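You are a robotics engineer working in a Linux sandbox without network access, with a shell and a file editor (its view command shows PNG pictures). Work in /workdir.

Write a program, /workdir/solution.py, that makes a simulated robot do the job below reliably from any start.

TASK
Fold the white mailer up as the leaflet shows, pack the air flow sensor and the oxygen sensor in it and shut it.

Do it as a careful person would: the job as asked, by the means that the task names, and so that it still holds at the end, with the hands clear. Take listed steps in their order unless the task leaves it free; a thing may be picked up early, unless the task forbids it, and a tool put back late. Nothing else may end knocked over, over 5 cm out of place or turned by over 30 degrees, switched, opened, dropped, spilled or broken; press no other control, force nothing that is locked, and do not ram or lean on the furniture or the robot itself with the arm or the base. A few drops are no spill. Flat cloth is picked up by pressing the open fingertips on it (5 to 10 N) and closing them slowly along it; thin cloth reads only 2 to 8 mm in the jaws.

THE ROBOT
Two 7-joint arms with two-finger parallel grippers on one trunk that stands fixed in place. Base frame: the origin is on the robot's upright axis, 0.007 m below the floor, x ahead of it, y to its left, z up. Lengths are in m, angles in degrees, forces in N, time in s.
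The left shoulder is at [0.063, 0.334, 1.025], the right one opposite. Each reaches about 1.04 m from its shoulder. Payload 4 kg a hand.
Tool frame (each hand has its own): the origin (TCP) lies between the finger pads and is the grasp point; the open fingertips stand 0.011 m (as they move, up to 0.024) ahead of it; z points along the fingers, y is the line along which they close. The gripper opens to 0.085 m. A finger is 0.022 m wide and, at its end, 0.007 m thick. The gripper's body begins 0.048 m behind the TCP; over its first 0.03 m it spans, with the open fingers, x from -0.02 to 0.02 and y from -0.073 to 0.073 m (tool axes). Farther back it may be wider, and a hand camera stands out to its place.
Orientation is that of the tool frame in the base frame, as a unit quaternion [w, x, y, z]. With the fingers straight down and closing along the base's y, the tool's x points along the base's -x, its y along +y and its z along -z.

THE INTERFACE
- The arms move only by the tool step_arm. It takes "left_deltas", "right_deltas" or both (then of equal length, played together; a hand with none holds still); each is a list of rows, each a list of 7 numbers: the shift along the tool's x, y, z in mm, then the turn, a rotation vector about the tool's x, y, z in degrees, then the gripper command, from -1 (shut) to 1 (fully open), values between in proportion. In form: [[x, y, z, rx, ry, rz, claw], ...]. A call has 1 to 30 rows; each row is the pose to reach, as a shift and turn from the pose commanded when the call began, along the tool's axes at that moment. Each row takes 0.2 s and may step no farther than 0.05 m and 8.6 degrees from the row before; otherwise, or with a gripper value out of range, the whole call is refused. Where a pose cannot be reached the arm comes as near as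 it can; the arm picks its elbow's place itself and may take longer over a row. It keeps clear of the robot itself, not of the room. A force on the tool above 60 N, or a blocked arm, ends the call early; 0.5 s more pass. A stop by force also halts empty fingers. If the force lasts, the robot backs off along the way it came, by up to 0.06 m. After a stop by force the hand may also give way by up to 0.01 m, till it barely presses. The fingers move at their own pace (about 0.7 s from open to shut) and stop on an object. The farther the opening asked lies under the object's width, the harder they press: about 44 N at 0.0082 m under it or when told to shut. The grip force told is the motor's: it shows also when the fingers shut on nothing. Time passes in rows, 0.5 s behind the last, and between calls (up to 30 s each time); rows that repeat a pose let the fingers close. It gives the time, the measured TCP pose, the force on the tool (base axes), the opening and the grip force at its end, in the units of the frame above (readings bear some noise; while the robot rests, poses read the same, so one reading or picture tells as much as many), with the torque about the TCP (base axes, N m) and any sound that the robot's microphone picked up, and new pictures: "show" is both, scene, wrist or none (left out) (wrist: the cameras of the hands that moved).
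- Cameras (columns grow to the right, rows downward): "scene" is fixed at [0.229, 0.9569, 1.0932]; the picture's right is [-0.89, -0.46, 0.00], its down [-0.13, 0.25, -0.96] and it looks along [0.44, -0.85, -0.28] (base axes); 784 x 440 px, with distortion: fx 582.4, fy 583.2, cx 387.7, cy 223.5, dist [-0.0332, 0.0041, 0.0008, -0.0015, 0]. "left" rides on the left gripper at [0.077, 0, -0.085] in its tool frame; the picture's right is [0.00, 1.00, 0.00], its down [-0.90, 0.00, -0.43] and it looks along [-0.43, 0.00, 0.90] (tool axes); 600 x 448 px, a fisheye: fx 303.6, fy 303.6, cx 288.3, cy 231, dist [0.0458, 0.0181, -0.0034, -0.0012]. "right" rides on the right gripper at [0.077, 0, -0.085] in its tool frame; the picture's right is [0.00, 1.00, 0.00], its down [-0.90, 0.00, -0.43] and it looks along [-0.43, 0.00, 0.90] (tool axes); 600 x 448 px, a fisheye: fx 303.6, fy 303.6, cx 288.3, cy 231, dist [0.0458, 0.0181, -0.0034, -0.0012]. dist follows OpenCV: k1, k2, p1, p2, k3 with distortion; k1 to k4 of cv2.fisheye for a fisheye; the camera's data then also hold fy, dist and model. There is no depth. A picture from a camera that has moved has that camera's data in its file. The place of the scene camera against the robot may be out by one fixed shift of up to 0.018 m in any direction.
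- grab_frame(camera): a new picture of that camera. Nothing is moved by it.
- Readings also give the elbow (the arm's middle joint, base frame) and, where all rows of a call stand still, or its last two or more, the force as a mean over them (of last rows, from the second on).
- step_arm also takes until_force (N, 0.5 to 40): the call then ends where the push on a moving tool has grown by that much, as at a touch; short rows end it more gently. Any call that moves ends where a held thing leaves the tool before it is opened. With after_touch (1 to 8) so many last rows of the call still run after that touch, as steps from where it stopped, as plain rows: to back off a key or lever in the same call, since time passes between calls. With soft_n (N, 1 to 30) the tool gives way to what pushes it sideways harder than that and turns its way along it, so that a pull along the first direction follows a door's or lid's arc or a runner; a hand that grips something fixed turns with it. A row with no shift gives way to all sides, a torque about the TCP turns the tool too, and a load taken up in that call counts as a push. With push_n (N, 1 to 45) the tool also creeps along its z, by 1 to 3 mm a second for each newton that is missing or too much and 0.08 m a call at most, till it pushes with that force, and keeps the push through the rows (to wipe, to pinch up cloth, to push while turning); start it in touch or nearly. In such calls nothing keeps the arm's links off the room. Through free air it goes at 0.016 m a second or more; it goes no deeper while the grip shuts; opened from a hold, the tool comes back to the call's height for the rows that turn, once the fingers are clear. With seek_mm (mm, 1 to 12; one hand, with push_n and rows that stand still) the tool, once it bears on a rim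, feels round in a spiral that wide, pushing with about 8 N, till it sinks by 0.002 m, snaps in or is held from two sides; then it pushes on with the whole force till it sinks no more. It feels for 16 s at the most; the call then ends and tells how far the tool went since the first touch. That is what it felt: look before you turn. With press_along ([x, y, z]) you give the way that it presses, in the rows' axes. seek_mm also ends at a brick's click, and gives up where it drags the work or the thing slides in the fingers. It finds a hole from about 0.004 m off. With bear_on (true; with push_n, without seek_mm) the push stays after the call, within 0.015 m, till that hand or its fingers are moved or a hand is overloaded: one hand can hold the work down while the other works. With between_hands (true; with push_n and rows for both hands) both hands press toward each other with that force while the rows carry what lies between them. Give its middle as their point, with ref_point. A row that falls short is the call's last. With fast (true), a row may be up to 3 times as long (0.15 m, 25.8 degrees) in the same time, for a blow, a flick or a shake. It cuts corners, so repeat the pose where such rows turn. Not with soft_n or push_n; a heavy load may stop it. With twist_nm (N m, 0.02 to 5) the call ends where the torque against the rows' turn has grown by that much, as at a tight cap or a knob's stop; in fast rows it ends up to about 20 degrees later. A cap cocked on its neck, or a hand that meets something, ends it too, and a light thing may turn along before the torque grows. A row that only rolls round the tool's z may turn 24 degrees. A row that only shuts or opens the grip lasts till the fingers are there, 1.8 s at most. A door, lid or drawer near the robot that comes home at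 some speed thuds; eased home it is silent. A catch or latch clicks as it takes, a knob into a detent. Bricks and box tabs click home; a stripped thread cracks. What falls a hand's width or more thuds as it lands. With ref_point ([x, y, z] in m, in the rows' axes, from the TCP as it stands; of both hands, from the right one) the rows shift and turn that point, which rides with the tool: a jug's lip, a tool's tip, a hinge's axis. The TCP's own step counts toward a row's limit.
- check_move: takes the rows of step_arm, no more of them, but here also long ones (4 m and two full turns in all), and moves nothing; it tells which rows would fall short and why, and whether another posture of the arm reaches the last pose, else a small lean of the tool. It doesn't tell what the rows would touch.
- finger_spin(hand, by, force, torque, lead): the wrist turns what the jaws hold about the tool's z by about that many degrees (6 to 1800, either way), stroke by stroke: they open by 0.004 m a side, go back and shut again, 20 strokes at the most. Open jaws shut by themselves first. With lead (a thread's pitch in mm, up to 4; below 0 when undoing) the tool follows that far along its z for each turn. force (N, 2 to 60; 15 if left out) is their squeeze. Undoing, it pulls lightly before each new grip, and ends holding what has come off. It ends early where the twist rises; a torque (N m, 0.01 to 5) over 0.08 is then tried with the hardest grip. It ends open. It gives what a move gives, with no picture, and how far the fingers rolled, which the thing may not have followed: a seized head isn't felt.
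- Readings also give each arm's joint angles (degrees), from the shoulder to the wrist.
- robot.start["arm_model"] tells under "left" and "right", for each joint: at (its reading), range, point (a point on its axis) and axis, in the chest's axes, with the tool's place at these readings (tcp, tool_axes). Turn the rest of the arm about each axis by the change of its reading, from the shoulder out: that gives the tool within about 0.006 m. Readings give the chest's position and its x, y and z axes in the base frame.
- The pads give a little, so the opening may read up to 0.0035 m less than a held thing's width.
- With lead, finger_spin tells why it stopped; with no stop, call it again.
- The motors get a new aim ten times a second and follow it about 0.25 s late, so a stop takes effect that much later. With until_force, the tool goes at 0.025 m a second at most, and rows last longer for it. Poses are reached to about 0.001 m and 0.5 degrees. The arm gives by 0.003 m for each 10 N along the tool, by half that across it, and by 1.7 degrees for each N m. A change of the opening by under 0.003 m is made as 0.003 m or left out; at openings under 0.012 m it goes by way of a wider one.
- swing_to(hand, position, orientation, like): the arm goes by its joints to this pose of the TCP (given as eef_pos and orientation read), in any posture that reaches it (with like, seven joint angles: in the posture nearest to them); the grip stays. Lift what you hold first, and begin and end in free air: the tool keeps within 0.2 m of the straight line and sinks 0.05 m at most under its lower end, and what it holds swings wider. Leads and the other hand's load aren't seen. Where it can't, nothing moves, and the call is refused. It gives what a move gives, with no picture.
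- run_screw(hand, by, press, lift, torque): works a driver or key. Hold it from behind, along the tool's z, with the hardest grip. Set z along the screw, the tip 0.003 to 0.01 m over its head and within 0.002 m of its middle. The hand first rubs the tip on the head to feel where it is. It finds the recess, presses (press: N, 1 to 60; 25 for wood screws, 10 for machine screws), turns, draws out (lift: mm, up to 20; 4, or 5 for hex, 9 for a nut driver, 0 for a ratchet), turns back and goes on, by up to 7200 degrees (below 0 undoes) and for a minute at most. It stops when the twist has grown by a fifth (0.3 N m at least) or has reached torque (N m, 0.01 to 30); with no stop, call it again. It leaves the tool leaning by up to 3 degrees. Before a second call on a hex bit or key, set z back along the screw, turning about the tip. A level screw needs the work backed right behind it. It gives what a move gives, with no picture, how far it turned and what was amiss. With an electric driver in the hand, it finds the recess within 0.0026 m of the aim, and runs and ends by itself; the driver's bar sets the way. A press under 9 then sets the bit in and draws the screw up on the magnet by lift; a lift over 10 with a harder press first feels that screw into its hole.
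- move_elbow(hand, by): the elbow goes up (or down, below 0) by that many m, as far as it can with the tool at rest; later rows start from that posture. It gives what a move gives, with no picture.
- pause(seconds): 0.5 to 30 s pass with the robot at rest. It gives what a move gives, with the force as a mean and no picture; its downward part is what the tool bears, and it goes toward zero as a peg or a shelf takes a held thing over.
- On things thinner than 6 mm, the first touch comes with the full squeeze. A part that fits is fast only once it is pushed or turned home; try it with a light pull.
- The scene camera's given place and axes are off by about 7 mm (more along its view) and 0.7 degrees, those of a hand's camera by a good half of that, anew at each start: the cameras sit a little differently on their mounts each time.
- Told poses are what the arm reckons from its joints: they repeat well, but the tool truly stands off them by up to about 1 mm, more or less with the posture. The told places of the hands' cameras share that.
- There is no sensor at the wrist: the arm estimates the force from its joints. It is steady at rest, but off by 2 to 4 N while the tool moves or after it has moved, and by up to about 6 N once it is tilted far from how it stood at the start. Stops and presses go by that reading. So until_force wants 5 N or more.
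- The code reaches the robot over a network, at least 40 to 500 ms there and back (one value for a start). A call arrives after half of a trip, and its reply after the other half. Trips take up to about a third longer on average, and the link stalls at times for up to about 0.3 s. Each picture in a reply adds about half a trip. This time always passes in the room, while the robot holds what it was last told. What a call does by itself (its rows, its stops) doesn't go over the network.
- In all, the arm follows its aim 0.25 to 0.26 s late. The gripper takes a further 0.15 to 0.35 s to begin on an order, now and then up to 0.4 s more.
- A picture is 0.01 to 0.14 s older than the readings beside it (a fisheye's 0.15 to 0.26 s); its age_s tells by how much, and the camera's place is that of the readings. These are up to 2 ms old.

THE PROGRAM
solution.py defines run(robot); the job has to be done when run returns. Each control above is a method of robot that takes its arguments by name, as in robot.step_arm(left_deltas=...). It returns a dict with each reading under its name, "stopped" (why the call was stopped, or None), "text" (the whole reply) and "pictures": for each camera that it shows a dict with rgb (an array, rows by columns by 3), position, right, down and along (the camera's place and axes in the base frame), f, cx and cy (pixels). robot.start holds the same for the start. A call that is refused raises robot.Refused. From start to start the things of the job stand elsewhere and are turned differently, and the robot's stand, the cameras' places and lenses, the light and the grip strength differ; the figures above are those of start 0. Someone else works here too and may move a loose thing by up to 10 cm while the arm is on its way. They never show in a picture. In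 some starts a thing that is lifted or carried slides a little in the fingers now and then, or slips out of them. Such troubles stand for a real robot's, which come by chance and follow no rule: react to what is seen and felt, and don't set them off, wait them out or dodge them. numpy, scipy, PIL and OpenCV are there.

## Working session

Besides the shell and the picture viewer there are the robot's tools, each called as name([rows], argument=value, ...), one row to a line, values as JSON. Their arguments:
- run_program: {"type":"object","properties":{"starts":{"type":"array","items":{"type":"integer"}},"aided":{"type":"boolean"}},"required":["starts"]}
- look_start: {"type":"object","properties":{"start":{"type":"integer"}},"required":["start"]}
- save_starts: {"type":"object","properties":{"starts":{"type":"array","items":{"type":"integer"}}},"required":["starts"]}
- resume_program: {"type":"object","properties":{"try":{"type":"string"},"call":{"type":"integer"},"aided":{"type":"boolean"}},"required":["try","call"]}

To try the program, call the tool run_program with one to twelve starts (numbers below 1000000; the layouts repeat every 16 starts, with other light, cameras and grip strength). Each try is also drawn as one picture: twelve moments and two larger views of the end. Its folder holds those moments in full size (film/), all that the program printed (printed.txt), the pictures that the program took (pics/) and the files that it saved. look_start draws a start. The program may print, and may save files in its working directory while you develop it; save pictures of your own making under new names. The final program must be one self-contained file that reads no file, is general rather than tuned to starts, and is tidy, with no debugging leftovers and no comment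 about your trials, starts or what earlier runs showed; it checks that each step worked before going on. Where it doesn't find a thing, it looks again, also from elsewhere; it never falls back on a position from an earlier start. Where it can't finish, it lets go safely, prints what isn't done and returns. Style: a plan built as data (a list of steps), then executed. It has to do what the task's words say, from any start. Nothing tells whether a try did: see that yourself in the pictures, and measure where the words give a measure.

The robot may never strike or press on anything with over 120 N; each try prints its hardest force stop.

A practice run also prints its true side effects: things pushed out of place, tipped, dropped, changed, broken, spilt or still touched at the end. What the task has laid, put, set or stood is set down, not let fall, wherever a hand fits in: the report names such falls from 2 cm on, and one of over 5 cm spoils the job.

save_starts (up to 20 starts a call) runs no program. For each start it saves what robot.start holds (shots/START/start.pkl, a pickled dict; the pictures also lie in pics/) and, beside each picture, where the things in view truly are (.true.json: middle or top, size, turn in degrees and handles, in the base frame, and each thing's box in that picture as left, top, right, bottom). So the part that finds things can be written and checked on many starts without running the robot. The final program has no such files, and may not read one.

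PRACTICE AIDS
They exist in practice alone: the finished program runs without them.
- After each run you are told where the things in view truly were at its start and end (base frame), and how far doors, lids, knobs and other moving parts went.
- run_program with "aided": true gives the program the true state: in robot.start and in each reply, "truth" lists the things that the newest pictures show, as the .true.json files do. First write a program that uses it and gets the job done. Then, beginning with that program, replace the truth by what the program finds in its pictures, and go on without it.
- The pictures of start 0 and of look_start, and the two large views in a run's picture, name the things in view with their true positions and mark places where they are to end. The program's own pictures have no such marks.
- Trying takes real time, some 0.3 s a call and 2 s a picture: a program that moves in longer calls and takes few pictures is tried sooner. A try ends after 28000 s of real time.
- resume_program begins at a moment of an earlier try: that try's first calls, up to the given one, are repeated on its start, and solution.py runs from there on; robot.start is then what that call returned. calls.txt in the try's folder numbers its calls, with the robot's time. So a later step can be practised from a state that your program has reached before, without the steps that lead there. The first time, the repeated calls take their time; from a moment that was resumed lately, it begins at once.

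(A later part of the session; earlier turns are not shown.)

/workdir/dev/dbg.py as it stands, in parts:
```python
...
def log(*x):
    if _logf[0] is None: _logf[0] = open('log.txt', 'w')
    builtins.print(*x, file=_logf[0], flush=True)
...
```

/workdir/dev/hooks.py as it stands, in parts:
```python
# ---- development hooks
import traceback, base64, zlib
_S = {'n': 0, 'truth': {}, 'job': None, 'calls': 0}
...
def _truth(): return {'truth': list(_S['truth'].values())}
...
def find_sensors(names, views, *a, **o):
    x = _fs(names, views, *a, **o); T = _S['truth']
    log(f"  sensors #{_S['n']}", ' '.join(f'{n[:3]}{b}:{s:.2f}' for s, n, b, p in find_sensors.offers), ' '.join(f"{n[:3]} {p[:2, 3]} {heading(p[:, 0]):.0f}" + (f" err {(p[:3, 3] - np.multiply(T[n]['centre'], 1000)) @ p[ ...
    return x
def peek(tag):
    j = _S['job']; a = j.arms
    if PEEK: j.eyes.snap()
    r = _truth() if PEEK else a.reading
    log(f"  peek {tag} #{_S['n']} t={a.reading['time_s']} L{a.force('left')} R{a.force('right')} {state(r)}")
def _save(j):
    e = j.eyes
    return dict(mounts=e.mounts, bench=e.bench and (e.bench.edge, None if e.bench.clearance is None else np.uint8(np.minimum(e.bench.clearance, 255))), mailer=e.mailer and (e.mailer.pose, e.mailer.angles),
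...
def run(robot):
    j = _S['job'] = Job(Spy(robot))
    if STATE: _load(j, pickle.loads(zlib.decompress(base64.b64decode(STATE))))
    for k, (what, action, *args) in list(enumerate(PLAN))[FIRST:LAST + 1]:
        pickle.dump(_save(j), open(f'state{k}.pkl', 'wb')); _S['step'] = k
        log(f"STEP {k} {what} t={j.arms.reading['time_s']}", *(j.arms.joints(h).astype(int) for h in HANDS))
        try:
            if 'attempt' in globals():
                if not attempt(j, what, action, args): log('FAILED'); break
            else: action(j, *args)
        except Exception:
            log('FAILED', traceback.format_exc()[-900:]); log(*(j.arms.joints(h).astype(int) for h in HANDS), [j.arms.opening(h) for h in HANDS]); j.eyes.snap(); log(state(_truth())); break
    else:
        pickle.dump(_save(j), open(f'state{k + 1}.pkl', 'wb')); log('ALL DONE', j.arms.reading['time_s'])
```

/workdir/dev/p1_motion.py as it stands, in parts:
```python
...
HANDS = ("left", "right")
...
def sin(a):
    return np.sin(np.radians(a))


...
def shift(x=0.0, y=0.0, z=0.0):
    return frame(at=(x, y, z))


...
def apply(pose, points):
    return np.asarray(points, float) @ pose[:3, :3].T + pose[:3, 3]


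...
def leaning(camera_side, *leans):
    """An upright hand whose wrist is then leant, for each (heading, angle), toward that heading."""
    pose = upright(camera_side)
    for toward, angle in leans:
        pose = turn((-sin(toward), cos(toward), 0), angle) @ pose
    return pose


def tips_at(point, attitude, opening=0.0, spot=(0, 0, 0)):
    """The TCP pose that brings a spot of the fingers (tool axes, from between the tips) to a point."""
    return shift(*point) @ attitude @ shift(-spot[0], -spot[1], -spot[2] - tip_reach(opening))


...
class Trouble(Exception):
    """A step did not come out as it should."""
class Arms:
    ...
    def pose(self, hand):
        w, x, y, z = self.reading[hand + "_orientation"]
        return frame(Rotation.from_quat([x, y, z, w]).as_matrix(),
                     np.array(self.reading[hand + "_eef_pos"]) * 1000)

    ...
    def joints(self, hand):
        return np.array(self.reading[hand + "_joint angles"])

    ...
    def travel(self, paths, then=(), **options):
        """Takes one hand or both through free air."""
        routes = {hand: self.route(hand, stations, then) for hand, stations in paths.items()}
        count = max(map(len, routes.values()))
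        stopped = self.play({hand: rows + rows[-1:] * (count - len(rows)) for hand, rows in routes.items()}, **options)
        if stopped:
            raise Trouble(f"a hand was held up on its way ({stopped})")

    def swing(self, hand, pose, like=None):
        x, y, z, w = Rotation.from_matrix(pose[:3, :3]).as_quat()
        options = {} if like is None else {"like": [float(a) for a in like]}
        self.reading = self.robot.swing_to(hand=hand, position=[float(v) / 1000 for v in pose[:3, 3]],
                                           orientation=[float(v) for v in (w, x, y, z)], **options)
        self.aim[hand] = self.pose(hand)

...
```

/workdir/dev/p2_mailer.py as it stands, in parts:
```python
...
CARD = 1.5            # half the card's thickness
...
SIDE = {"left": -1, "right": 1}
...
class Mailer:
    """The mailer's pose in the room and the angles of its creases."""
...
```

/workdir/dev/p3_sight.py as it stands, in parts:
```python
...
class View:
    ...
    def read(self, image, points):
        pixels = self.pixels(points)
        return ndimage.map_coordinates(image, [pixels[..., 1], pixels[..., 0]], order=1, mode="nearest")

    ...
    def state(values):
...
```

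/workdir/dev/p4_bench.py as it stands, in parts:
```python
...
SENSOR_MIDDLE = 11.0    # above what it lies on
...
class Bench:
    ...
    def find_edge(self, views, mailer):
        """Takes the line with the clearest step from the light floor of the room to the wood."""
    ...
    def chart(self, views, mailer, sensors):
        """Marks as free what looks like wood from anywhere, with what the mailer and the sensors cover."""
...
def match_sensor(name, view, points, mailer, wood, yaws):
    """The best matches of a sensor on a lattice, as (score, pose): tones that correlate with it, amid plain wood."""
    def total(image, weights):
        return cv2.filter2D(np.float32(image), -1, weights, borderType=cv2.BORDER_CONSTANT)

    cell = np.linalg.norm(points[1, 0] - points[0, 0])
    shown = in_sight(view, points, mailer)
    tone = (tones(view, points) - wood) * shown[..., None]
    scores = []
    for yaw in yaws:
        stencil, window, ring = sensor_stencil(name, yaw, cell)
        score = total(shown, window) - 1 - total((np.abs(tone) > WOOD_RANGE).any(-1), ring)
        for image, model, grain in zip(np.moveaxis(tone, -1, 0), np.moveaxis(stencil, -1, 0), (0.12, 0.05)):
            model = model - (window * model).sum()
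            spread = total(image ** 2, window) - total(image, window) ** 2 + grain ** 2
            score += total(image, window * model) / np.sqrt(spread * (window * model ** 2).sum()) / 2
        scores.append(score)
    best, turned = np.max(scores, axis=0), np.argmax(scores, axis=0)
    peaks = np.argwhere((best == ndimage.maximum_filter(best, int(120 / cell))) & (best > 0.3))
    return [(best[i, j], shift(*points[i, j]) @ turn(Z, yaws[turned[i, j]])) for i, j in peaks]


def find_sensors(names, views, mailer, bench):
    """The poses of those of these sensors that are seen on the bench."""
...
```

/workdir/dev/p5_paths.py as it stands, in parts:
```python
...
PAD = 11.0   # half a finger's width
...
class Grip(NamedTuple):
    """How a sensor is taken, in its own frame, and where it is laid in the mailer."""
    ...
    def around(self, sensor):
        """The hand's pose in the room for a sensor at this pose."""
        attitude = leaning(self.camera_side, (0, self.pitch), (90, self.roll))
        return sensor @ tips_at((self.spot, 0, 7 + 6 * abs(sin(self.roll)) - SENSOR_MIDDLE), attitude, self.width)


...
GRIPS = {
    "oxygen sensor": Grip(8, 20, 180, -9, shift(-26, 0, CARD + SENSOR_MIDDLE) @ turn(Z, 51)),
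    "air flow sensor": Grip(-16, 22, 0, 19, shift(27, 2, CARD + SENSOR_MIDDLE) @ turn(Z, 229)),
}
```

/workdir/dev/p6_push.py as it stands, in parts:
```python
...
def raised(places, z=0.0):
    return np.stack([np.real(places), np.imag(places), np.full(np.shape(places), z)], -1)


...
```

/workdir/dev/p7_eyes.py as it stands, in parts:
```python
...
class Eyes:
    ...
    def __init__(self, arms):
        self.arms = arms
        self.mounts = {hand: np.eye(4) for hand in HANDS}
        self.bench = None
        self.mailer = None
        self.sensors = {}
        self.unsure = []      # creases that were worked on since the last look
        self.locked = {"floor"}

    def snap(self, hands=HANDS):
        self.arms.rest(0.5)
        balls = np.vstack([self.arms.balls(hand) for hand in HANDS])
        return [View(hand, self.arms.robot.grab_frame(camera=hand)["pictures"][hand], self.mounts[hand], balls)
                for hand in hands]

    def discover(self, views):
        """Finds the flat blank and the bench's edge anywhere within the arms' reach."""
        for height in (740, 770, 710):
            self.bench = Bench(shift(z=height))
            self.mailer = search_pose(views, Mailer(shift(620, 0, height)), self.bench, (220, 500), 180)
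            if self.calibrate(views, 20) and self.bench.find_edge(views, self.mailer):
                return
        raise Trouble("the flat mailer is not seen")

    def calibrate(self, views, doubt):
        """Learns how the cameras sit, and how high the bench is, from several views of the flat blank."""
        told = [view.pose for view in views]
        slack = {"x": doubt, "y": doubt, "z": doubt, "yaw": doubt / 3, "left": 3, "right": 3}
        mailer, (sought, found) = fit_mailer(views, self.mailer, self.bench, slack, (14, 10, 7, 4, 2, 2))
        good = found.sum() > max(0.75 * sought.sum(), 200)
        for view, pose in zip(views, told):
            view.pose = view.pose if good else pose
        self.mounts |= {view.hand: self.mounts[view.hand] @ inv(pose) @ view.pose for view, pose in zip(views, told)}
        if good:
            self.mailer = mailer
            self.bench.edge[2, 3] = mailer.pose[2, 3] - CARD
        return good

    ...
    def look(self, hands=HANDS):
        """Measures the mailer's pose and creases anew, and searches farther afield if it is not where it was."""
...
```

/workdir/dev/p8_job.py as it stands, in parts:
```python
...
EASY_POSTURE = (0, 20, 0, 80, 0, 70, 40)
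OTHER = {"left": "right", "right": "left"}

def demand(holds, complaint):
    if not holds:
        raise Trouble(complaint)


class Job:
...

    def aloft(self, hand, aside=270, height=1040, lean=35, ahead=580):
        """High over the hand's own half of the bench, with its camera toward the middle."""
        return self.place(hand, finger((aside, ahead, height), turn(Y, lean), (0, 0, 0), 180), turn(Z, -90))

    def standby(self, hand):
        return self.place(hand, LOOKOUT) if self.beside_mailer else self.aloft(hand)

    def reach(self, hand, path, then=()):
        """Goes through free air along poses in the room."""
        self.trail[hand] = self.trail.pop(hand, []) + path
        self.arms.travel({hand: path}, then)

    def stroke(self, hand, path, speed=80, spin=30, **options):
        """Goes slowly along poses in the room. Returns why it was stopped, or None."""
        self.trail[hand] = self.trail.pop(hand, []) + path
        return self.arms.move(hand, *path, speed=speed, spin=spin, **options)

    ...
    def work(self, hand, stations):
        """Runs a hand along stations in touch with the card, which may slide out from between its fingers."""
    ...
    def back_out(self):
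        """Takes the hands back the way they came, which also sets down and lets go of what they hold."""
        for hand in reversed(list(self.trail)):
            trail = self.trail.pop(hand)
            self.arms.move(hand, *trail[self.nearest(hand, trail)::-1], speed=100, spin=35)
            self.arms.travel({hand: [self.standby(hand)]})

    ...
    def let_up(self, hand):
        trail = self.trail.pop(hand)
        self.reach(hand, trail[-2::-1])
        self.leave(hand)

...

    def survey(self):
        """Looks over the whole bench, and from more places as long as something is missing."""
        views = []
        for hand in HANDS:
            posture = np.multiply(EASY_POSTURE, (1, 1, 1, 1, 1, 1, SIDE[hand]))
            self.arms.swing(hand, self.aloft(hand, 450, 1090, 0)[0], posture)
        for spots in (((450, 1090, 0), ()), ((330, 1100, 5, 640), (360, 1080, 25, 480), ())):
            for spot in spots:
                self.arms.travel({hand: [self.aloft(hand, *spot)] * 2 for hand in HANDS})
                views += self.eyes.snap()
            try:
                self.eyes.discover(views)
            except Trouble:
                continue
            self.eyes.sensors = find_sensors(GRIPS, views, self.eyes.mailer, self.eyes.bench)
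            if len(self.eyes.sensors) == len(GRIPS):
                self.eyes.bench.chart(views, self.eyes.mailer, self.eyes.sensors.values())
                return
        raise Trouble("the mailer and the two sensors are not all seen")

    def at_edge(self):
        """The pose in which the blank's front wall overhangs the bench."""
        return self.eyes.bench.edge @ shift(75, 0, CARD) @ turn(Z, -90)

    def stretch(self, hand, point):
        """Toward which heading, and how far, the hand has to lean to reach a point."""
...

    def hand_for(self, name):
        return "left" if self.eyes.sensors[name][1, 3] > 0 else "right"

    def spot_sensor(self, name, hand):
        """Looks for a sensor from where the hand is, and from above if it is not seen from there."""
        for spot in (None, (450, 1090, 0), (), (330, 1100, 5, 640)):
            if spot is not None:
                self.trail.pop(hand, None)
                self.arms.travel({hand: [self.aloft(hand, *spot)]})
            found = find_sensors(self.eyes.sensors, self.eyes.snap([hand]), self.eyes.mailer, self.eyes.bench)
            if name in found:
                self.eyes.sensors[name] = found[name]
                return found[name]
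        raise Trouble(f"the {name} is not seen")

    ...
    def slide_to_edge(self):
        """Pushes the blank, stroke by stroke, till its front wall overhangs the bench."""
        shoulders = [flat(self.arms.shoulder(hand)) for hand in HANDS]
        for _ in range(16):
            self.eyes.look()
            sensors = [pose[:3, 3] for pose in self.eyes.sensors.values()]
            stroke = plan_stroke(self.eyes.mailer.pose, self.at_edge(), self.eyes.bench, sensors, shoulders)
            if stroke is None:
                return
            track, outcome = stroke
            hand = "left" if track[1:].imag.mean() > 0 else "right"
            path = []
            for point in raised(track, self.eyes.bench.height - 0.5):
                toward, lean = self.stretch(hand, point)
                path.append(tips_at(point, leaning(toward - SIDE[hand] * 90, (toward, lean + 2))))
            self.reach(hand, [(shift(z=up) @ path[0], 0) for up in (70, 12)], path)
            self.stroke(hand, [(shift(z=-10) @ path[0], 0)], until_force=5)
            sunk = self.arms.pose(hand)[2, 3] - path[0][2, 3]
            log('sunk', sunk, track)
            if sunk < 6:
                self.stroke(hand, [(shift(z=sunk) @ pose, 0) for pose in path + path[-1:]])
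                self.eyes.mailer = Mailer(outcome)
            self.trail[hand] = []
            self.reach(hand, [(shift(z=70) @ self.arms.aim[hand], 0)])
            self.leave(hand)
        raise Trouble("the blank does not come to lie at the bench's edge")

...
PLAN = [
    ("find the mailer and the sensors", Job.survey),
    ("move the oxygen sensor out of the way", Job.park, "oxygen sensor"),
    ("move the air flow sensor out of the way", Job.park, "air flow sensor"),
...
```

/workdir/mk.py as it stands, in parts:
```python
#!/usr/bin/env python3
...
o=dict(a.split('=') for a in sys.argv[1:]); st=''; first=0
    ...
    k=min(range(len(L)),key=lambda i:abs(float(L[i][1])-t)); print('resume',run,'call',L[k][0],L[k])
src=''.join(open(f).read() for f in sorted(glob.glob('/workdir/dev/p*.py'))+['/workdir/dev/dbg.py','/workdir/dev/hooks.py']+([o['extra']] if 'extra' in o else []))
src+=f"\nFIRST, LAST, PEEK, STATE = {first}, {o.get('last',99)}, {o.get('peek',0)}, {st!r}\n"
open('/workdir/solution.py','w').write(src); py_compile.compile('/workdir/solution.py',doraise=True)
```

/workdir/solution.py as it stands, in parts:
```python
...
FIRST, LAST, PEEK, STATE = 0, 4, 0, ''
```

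```bash
cd /workdir && python3 - <<'E'
s=open('dev/p4_bench.py').read()
s=s.replace("(best > 0.3))","(best > 0.42))")
open('dev/p4_bench.py','w').write(s)

s=open('dev/p7_eyes.py').read()
s=s.replace('''            if self.calibrate(views, 20) and self.bench.find_edge(views, self.mailer):
                return
        raise Trouble("the flat mailer is not seen")

    def calibrate(self, views, doubt):
        """Learns how the cameras sit, and how high the bench is, from several views of the flat blank."""''','''            if self.calibrate(views, 20, 20) and self.bench.find_edge(views, self.mailer):
                return True
        return False

    def calibrate(self, views, doubt, height_doubt=0.05):
        """Learns how the cameras sit from several views of the flat blank."""''').replace('"z": doubt,','"z": height_doubt,')
s=s.replace('''        self.bench = None
''','''        self.overview = []    # the views of the bench as it was found
        self.bench = None
''')
open('dev/p7_eyes.py','w').write(s)

s=open('dev/p5_paths.py').read()
s=s.replace('''        return sensor @ tips_at((self.spot, 0, 7 + 6 * abs(sin(self.roll)) - SENSOR_MIDDLE), attitude, self.width)''',
'''        height = 3 + PAD * abs(sin(self.pitch)) + (self.width / 2 + 4) * abs(sin(self.roll))
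        return sensor @ tips_at((self.spot, 0, height - SENSOR_MIDDLE), attitude, self.width)''').replace("Grip(8, 20,","Grip(6, 18,").replace("Grip(-16, 22,","Grip(-16, 24,")
open('dev/p5_paths.py','w').write(s)

s=open('dev/p8_job.py').read()
a=s.index("    def survey(self):"); b=s.index("    def at_edge")
s=s[:a]+'''    def unwind(self):
        """Brings both arms into a posture that leaves their joints room for the work."""
        for hand in sorted(HANDS, key=lambda hand: SIDE[hand] * self.arms.pose(hand)[1, 3]):
            posture = np.multiply(EASY_POSTURE, (1, 1, 1, 1, 1, 1, SIDE[hand]))
            self.arms.swing(hand, self.aloft(hand, *VIEWPOINTS[0])[0], posture)

    def look_round(self, viewpoint):
        self.arms.travel({hand: [self.aloft(hand, *viewpoint)] * 2 for hand in HANDS})
        self.eyes.overview += self.eyes.snap()

    def find_mailer(self):
        self.eyes.overview = []
        for count, viewpoint in enumerate(VIEWPOINTS, 1):
            self.look_round(viewpoint)
            if count >= 3 and self.eyes.discover(self.eyes.overview):
                return
        raise Trouble("the flat mailer is not seen")

    def feel_height(self):
        """Touches the blank's middle, since the cameras tell its height only roughly."""
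        eyes = self.eyes
        point = apply(eyes.mailer.pose, (0, 30, CARD))
        hand = "left" if point[1] > 0 else "right"
        touch = self.poke(hand, point)
        self.reach(hand, [(shift(z=up) @ touch, 0) for up in (70, 22)])
        demand(self.stroke(hand, [(shift(z=-25) @ touch, 0)], until_force=5), "the blank is not felt")
        eyes.mailer = Mailer(shift(z=self.arms.pose(hand)[2, 3] - touch[2, 3] + 0.5) @ eyes.mailer.pose)
        self.let_up(hand)
        demand(eyes.calibrate(eyes.overview, 10) and eyes.bench.find_edge(eyes.overview, eyes.mailer),
               "the blank is not felt where it is seen")

    def find_contents(self):
        eyes = self.eyes
        for viewpoint in VIEWPOINTS[::-1]:
            eyes.sensors = find_sensors(GRIPS, eyes.overview, eyes.mailer, eyes.bench)
            if len(eyes.sensors) == len(GRIPS):
                eyes.bench.chart(eyes.overview, eyes.mailer, eyes.sensors.values())
                return
            self.look_round(viewpoint)
        raise Trouble("the two sensors are not both seen")

'''+s[b:]
s=s.replace('''    def hand_for(self, name):''','''    def poke(self, hand, point):
        """The pose that sets the shut fingertips on a point."""
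        toward, lean = self.stretch(hand, point)
        return tips_at(point, leaning(toward - SIDE[hand] * 90, (toward, lean + 2)))

    def hand_for(self, name):''')
s=s.replace('''            path = []
            for point in raised(track, self.eyes.bench.height - 0.5):
                toward, lean = self.stretch(hand, point)
                path.append(tips_at(point, leaning(toward - SIDE[hand] * 90, (toward, lean + 2))))
''','''            path = [self.poke(hand, point) for point in raised(track, self.eyes.bench.height - 0.5)]
''')
s=s.replace('''        for spot in (None, (450, 1090, 0), (), (330, 1100, 5, 640)):
            if spot is not None:
                self.trail.pop(hand, None)
                self.arms.travel({hand: [self.aloft(hand, *spot)]})
''','''        for viewpoint in (None, *VIEWPOINTS):
            if viewpoint:
                self.trail.pop(hand, None)
                self.arms.travel({hand: [self.aloft(hand, *viewpoint)]})
''')
s=s.replace('''    def aloft(self, hand, aside=270, height=1040, lean=35, ahead=580):''','''    def aloft(self, hand, ahead, aside, height, lean):''').replace("else self.aloft(hand)","else self.aloft(hand, *VIEWPOINTS[2])")
s=s.replace('''OTHER = {''','''VIEWPOINTS = [(580, 450, 1090, 0), (640, 330, 1100, 5), (580, 270, 1040, 35), (480, 360, 1080, 25), (680, 200, 1060, 15)]
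OTHER = {''')
s=s.replace('''    ("find the mailer and the sensors", Job.survey),
''','''    ("bring the arms into working posture", Job.unwind),
    ("find the mailer", Job.find_mailer),
    ("feel how high it lies", Job.feel_height),
    ("find the sensors", Job.find_contents),
''')
s+='''

def attempt(job, what, action, args):
    """Runs a step; after trouble, draws the hands back, looks afresh and tries again."""
    for count in range(3):
        try:
            if count and job.eyes.sensors or count and job.beside_mailer:
                job.eyes.look()
            action(job, *args)
            return True
        except (Trouble, job.arms.robot.Refused) as trouble:
            print(f"Trouble in the step '{what}': {trouble}")
            peek(f'TROUBLE {trouble}')
            job.back_out()
    return False
'''
open('dev/p8_job.py','w').write(s)
s=open('dev/hooks.py').read()
s=s.replace("""' '.join(f'{n[:3]}{b}:{s:.2f}' for s, n, b, p in find_sensors.offers)""","""' '.join(f'{k[:3]}:{max([s + .3 for s, n, p, _ in find_sensors.offers if n == k], default=0):.2f}' for k in names)""")
s=s.replace("    if PEEK: j.eyes.snap()\n    r = _truth() if PEEK else a.reading","    see = PEEK or 'TROUBLE' in tag\n    if see: j.eyes.snap()\n    r = _truth() if see else a.reading")
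s=s.replace("""{state(r)}")
def _save""","""{state(r)}")
    if 'TROUBLE' in tag and STRICT and _S['step'] >= STRICT: raise RuntimeError(traceback.format_exc()[-500:])
def _save""")
s=s.replace("log('FAILED', traceback.format_exc()[-900:])","log('FAILED', ' <'.join(f'{f.name}:{f.lineno}' for f in traceback.extract_tb((sys.exc_info()[1].__context__ or sys.exc_info()[1]).__traceback__)[::-1]), repr(sys.exc_info()[1])[-200:])").replace("import traceback,","import sys, traceback,")
s=s.replace("""t={j.arms.reading['time_s']}", *(j.arms.joints(h).astype(int) for h in HANDS))""","""t={j.arms.reading['time_s']}")""")
open('dev/hooks.py','w').write(s)
s=open('mk.py').read()
s=s.replace("FIRST, LAST, PEEK, STATE = {first},","STRICT, FIRST, LAST, PEEK, STATE = {o.get('strict',0)}, {first},")
open('mk.py','w').write(s)
E
./mk.py strict=8 peek=1 last=10
```

```text
(no output)
```

run_program(starts=[1,11,13], aided=true)

```text
start 1: the program ran to its end; ended at 200 s after 121 calls; force stops 0; side effects: none; picture: runs/030_start1/film.png
truly, at the start (base frame, m): white mailer middle [0.625, -0.139, 0.751], turned 21.0 degrees; air flow sensor middle [0.682, -0.414, 0.759], turned -133.0 degrees; white mailer inside top [0.623, -0.136, 0.752], turned 21.0 degrees; oxygen sensor middle [0.851, 0.069, 0.76], turned -122.0 degrees; white mailer left front ear middle [0.558, -0.25, 0.751], turned to -0.0 degrees (shut 90.0, open 0.0); white mailer left wall top middle [0.49, -0.192, 0.751], turned to -0.0 degrees (shut 90.0, open 0.0); white mailer left inner wall middle [0.461, -0.204, 0.751], turned to -0.0 degrees (shut 90.0, open 0.0); white mailer left outer wall middle [0.52, -0.18, 0.751], turned to -0.0 degrees (shut 90.0, open 0.0); white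 mailer front wall middle [0.654, -0.214, 0.751], turned to 0.0 degrees (shut 90.0, open 0.0); white mailer tuck flap middle [0.539, 0.079, 0.751], turned to -0.0 degrees (shut 90.0, open 0.0); white mailer left lid wing middle [0.48, -0.024, 0.751], turned to 0.0 degrees (shut 90.0, open 0.0); white mailer lid middle [0.567, 0.009, 0.751], turned to -0.0 degrees (shut 90.0, open 0.0); white mailer left back ear middle [0.501, -0.103, 0.751], turned to 0.0 degrees (shut 90.0, open 0.0); white mailer right lid wing middle [0.653, 0.043, 0.751], turned to 0.0 degrees (shut 90.0, open 0.0); white mailer back wall middle [0.595, -0.064, 0.751], turned to -0.0 degrees (shut 90.0, open 0.0); white mailer right front ear middle [0.749, -0.176, 0.751], turned to -0.0 degrees (shut 90.0, open 0.0)
truly, at the end (base frame, m): white mailer middle [0.592, -0.011, 0.751], turned -96.0 degrees; air flow sensor middle [0.682, -0.414, 0.759], turned -133.0 degrees; white mailer inside top [0.596, -0.011, 0.753], turned -96.0 degrees; oxygen sensor middle [0.687, 0.377, 0.76], turned -120.0 degrees; white mailer front wall middle [0.535, -0.005, 0.779], turned to 78.6 degrees (shut 90.0, open 0.0); white mailer left front ear middle [0.546, 0.097, 0.778], turned to 0.0 degrees (shut 90.0, open 0.0); white mailer left outer wall middle [0.604, 0.101, 0.751], turned to -0.0 degrees (shut 90.0, open 0.0); white mailer back wall middle [0.672, -0.02, 0.751], turned to 0.0 degrees (shut 90.0, open 0.0); white mailer left back ear middle [0.682, 0.082, 0.751], turned to 0.0 degrees (shut 90.0, open 0.0); white mailer left wall top middle [0.608, 0.133, 0.751], turned to 0.1 degrees (shut 90.0, open 0.0); white mailer right front ear middle [0.524, -0.106, 0.778], turned to 0.0 degrees (shut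 90.0, open 0.0); white mailer right outer wall middle [0.58, -0.123, 0.751], turned to -0.0 degrees (shut 90.0, open 0.0); white mailer left inner wall middle [0.611, 0.164, 0.751], turned to -0.0 degrees (shut 90.0, open 0.0); white mailer right back ear middle [0.659, -0.121, 0.751], turned to 0.0 degrees (shut 90.0, open 0.0); white mailer right inner wall middle [0.573, -0.186, 0.751], turned to 0.0 degrees (shut 90.0, open 0.0); white mailer lid middle [0.75, -0.028, 0.751], turned to -0.0 degrees (shut 90.0, open 0.0)
truly, parts that move: white mailer left front ear turns from 90 (shut) to 0 (open) degrees: -0 at the start, -0 to -0 on the way, 0 at the end; white mailer left wall top turns from 90 (shut) to 0 (open) degrees: -0 at the start, -0 to 0.1 on the way, 0.1 at the end; white mailer left inner wall turns from 90 (shut) to 0 (open) degrees: -0 at the start, -0 to -0 on the way, -0 at the end; white mailer left outer wall turns from 90 (shut) to 0 (open) degrees: -0 at the start, -0 to -0 on the way, -0 at the end; white mailer front wall turns from 90 (shut) to 0 (open) degrees: 0 at the start, 0 to 133.5 on the way, 78.6 at the end; white mailer tuck flap turns from 90 (shut) to 0 (open) degrees: -0 at the start, -0 to -0 on the way, 0 at the end; white mailer left lid wing turns from 90 (shut) to 0 (open) degrees: 0 at the start, 0 to 0 on the way, 0 at the end; white mailer lid turns from 90 (shut) to 0 (open) degrees: -0 at the start, -0 to -0 on the way, -0 at the end
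Trouble in the step 'fold the front wall': a hand was held up on its way (the left hand fell short)

start 11: the program ran to its end; ended at 701 s after 428 calls; force stops 0; side effects: none; picture: runs/030_start11/film.png
truly, at the start (base frame, m): white mailer middle [0.566, 0.042, 0.743], turned 68.0 degrees; air flow sensor middle [0.637, -0.221, 0.75], turned 104.0 degrees; white mailer inside top [0.562, 0.044, 0.744], turned 68.0 degrees; oxygen sensor middle [0.591, 0.412, 0.752], turned -102.0 degrees; white mailer right lid wing middle [0.454, 0.189, 0.743], turned to 0.0 degrees (shut 90.0, open 0.0); white mailer right back ear middle [0.532, 0.167, 0.743], turned to 0.0 degrees (shut 90.0, open 0.0); white mailer right wall top middle [0.621, 0.176, 0.743], turned to -0.0 degrees (shut 90.0, open 0.0); white mailer right inner wall middle [0.633, 0.205, 0.743], turned to -0.0 degrees (shut 90.0, open 0.0); white mailer right outer wall middle [0.609, 0.146, 0.743], turned to -0.0 degrees (shut 90.0, open 0.0); white mailer lid middle [0.418, 0.103, 0.743], turned to -0.0 degrees (shut 90.0, open 0.0); white mailer back wall middle [0.491, 0.073, 0.743], turned to -0.0 degrees (shut 90.0, open 0.0); white mailer tuck flap middle [0.349, 0.132, 0.743], turned to -0.0 degrees (shut 90.0, open 0.0); white mailer right front ear middle [0.678, 0.107, 0.743], turned to -0.0 degrees (shut 90.0, open 0.0); white mailer left lid wing middle [0.383, 0.017, 0.743], turned to 0.0 degrees (shut 90.0, open 0.0); white mailer left back ear middle [0.454, -0.022, 0.743], turned to 0.0 degrees (shut 90.0, open 0.0); white mailer front wall middle [0.64, 0.012, 0.743], turned to 0.0 degrees (shut 90.0, open 0.0)
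truly, at the end (base frame, m): white mailer middle [0.508, -0.001, 0.743], turned -60.0 degrees; air flow sensor middle [0.693, -0.354, 0.75], turned 101.0 degrees; white mailer inside top [0.512, 0.001, 0.744], turned -60.0 degrees; oxygen sensor middle [0.591, 0.412, 0.752], turned -102.0 degrees; white mailer left lid wing middle [0.601, 0.159, 0.743], turned to 0.3 degrees (shut 90.0, open 0.0); white mailer right inner wall middle [0.596, -0.154, 0.743], turned to 0.1 degrees (shut 90.0, open 0.0); white mailer right wall top middle [0.58, -0.127, 0.743], turned to 0.3 degrees (shut 90.0, open 0.0); white mailer left back ear middle [0.526, 0.127, 0.743], turned to 0.0 degrees (shut 90.0, open 0.0); white mailer right front ear middle [0.49, -0.129, 0.743], turned to 0.1 degrees (shut 90.0, open 0.0); white mailer right outer wall middle [0.564, -0.099, 0.743], turned to 0.0 degrees (shut 90.0, open 0.0); white mailer left inner wall middle [0.421, 0.152, 0.743], turned to 0.0 degrees (shut 90.0, open 0.0); white mailer tuck flap middle [0.712, 0.115, 0.743], turned to 0.0 degrees (shut 90.0, open 0.0); white mailer left wall top middle [0.436, 0.125, 0.743], turned to 0.3 degrees (shut 90.0, open 0.0); white mailer lid middle [0.647, 0.078, 0.743], turned to -0.0 degrees (shut 90.0, open 0.0); white mailer left outer wall middle [0.452, 0.097, 0.743], turned to -0.0 degrees (shut 90.0, open 0.0); white mailer right back ear middle [0.628, -0.051, 0.743], turned to 0.0 degrees (shut 90.0, open 0.0)
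truly, parts that move: white mailer right lid wing turns from 90 (shut) to 0 (open) degrees: 0 at the start, 0 to 0.1 on the way, 0 at the end; white mailer right back ear turns from 90 (shut) to 0 (open) degrees: 0 at the start, 0 to 0.2 on the way, 0 at the end; white mailer right wall top turns from 90 (shut) to 0 (open) degrees: -0 at the start, -0 to 0.4 on the way, 0.3 at the end; white mailer right inner wall turns from 90 (shut) to 0 (open) degrees: -0 at the start, -0 to 0.2 on the way, 0.1 at the end; white mailer right outer wall turns from 90 (shut) to 0 (open) degrees: -0 at the start, -0 to -0 on the way, 0 at the end; white mailer lid turns from 90 (shut) to 0 (open) degrees: -0 at the start, -0 to -0 on the way, -0 at the end; white mailer back wall turns from 90 (shut) to 0 (open) degrees: -0 at the start, -0 to -0 on the way, -0 at the end; white mailer tuck flap turns from 90 (shut) to 0 (open) degrees: -0 at the start, -0 to -0 on the way, 0 at the end
Trouble in the step 'slide the blank to the bench's edge': the blank does not come to lie at the bench's edge
Trouble in the step 'slide the blank to the bench's edge': the blank does not come to lie at the bench's edge
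Trouble in the step 'slide the blank to the bench's edge': the blank does not come to lie at the bench's edge

start 13: the program ran to its end; ended at 211 s after 100 calls; force stops 0; side effects: none; picture: runs/030_start13/film.png
truly, at the start (base frame, m): white mailer middle [0.622, -0.294, 0.733], turned -9.0 degrees; air flow sensor middle [0.546, -0.469, 0.741], turned 123.0 degrees; white mailer inside top [0.622, -0.291, 0.735], turned -9.0 degrees; oxygen sensor middle [0.637, 0.16, 0.743], turned 47.0 degrees; white mailer left lid wing middle [0.556, -0.122, 0.733], turned to 0.0 degrees (shut 90.0, open 0.0); white mailer left front ear middle [0.508, -0.356, 0.733], turned to -0.0 degrees (shut 90.0, open 0.0); white mailer left back ear middle [0.533, -0.2, 0.733], turned to 0.0 degrees (shut 90.0, open 0.0); white mailer left inner wall middle [0.448, -0.266, 0.733], turned to -0.0 degrees (shut 90.0, open 0.0); white mailer left wall top middle [0.479, -0.271, 0.733], turned to -0.0 degrees (shut 90.0, open 0.0); white mailer left outer wall middle [0.511, -0.276, 0.733], turned to -0.0 degrees (shut 90.0, open 0.0); white mailer front wall middle [0.609, -0.374, 0.733], turned to 0.0 degrees (shut 90.0, open 0.0); white mailer tuck flap middle [0.66, -0.063, 0.733], turned to -0.0 degrees (shut 90.0, open 0.0); white mailer lid middle [0.648, -0.137, 0.733], turned to -0.0 degrees (shut 90.0, open 0.0); white mailer back wall middle [0.635, -0.215, 0.733], turned to -0.0 degrees (shut 90.0, open 0.0); white mailer right front ear middle [0.71, -0.389, 0.733], turned to -0.0 degrees (shut 90.0, open 0.0)
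truly, at the end (base frame, m): white mailer middle [0.511, 0.003, 0.733], turned -93.0 degrees; air flow sensor middle [0.508, -0.52, 0.741], turned 120.0 degrees; white mailer inside top [0.515, 0.003, 0.735], turned -93.0 degrees; oxygen sensor middle [0.704, 0.339, 0.743], turned 50.0 degrees; white mailer front wall middle [0.454, 0.006, 0.762], turned to 80.2 degrees (shut 90.0, open 0.0); white mailer left front ear middle [0.459, 0.108, 0.76], turned to -1.3 degrees (shut 90.0, open 0.0); white mailer back wall middle [0.591, -0.001, 0.733], turned to 0.0 degrees (shut 90.0, open 0.0); white mailer left outer wall middle [0.516, 0.115, 0.733], turned to 0.0 degrees (shut 90.0, open 0.0); white mailer left back ear middle [0.595, 0.101, 0.733], turned to 0.0 degrees (shut 90.0, open 0.0); white mailer left wall top middle [0.518, 0.148, 0.733], turned to 0.1 degrees (shut 90.0, open 0.0); white mailer right front ear middle [0.449, -0.097, 0.76], turned to -1.3 degrees (shut 90.0, open 0.0); white mailer right outer wall middle [0.505, -0.11, 0.733], turned to 0.0 degrees (shut 90.0, open 0.0); white mailer left inner wall middle [0.519, 0.179, 0.733], turned to 0.0 degrees (shut 90.0, open 0.0); white mailer right back ear middle [0.584, -0.103, 0.733], turned to 0.0 degrees (shut 90.0, open 0.0); white mailer lid middle [0.67, -0.005, 0.733], turned to -0.0 degrees (shut 90.0, open 0.0); white mailer right inner wall middle [0.502, -0.173, 0.733], turned to 0.0 degrees (shut 90.0, open 0.0)
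truly, parts that move: white mailer left lid wing turns from 90 (shut) to 0 (open) degrees: 0 at the start, 0 to 0 on the way, 0 at the end; white mailer left front ear turns from 90 (shut) to 0 (open) degrees: -0 at the start, -2.4 to -0 on the way, -1.3 at the end; white mailer left back ear turns from 90 (shut) to 0 (open) degrees: 0 at the start, 0 to 0 on the way, 0 at the end; white mailer left inner wall turns from 90 (shut) to 0 (open) degrees: -0 at the start, -0 to -0 on the way, 0 at the end; white mailer left wall top turns from 90 (shut) to 0 (open) degrees: -0 at the start, -0 to 0.1 on the way, 0.1 at the end; white mailer left outer wall turns from 90 (shut) to 0 (open) degrees: -0 at the start, -0 to -0 on the way, 0 at the end; white mailer front wall turns from 90 (shut) to 0 (open) degrees: 0 at the start, 0 to 135.6 on the way, 80.2 at the end; white mailer tuck flap turns from 90 (shut) to 0 (open) degrees: -0 at the start, -0 to -0 on the way, 0 at the end
Trouble in the step 'fold the front wall': a hand was held up on its way (the left hand fell short)
```

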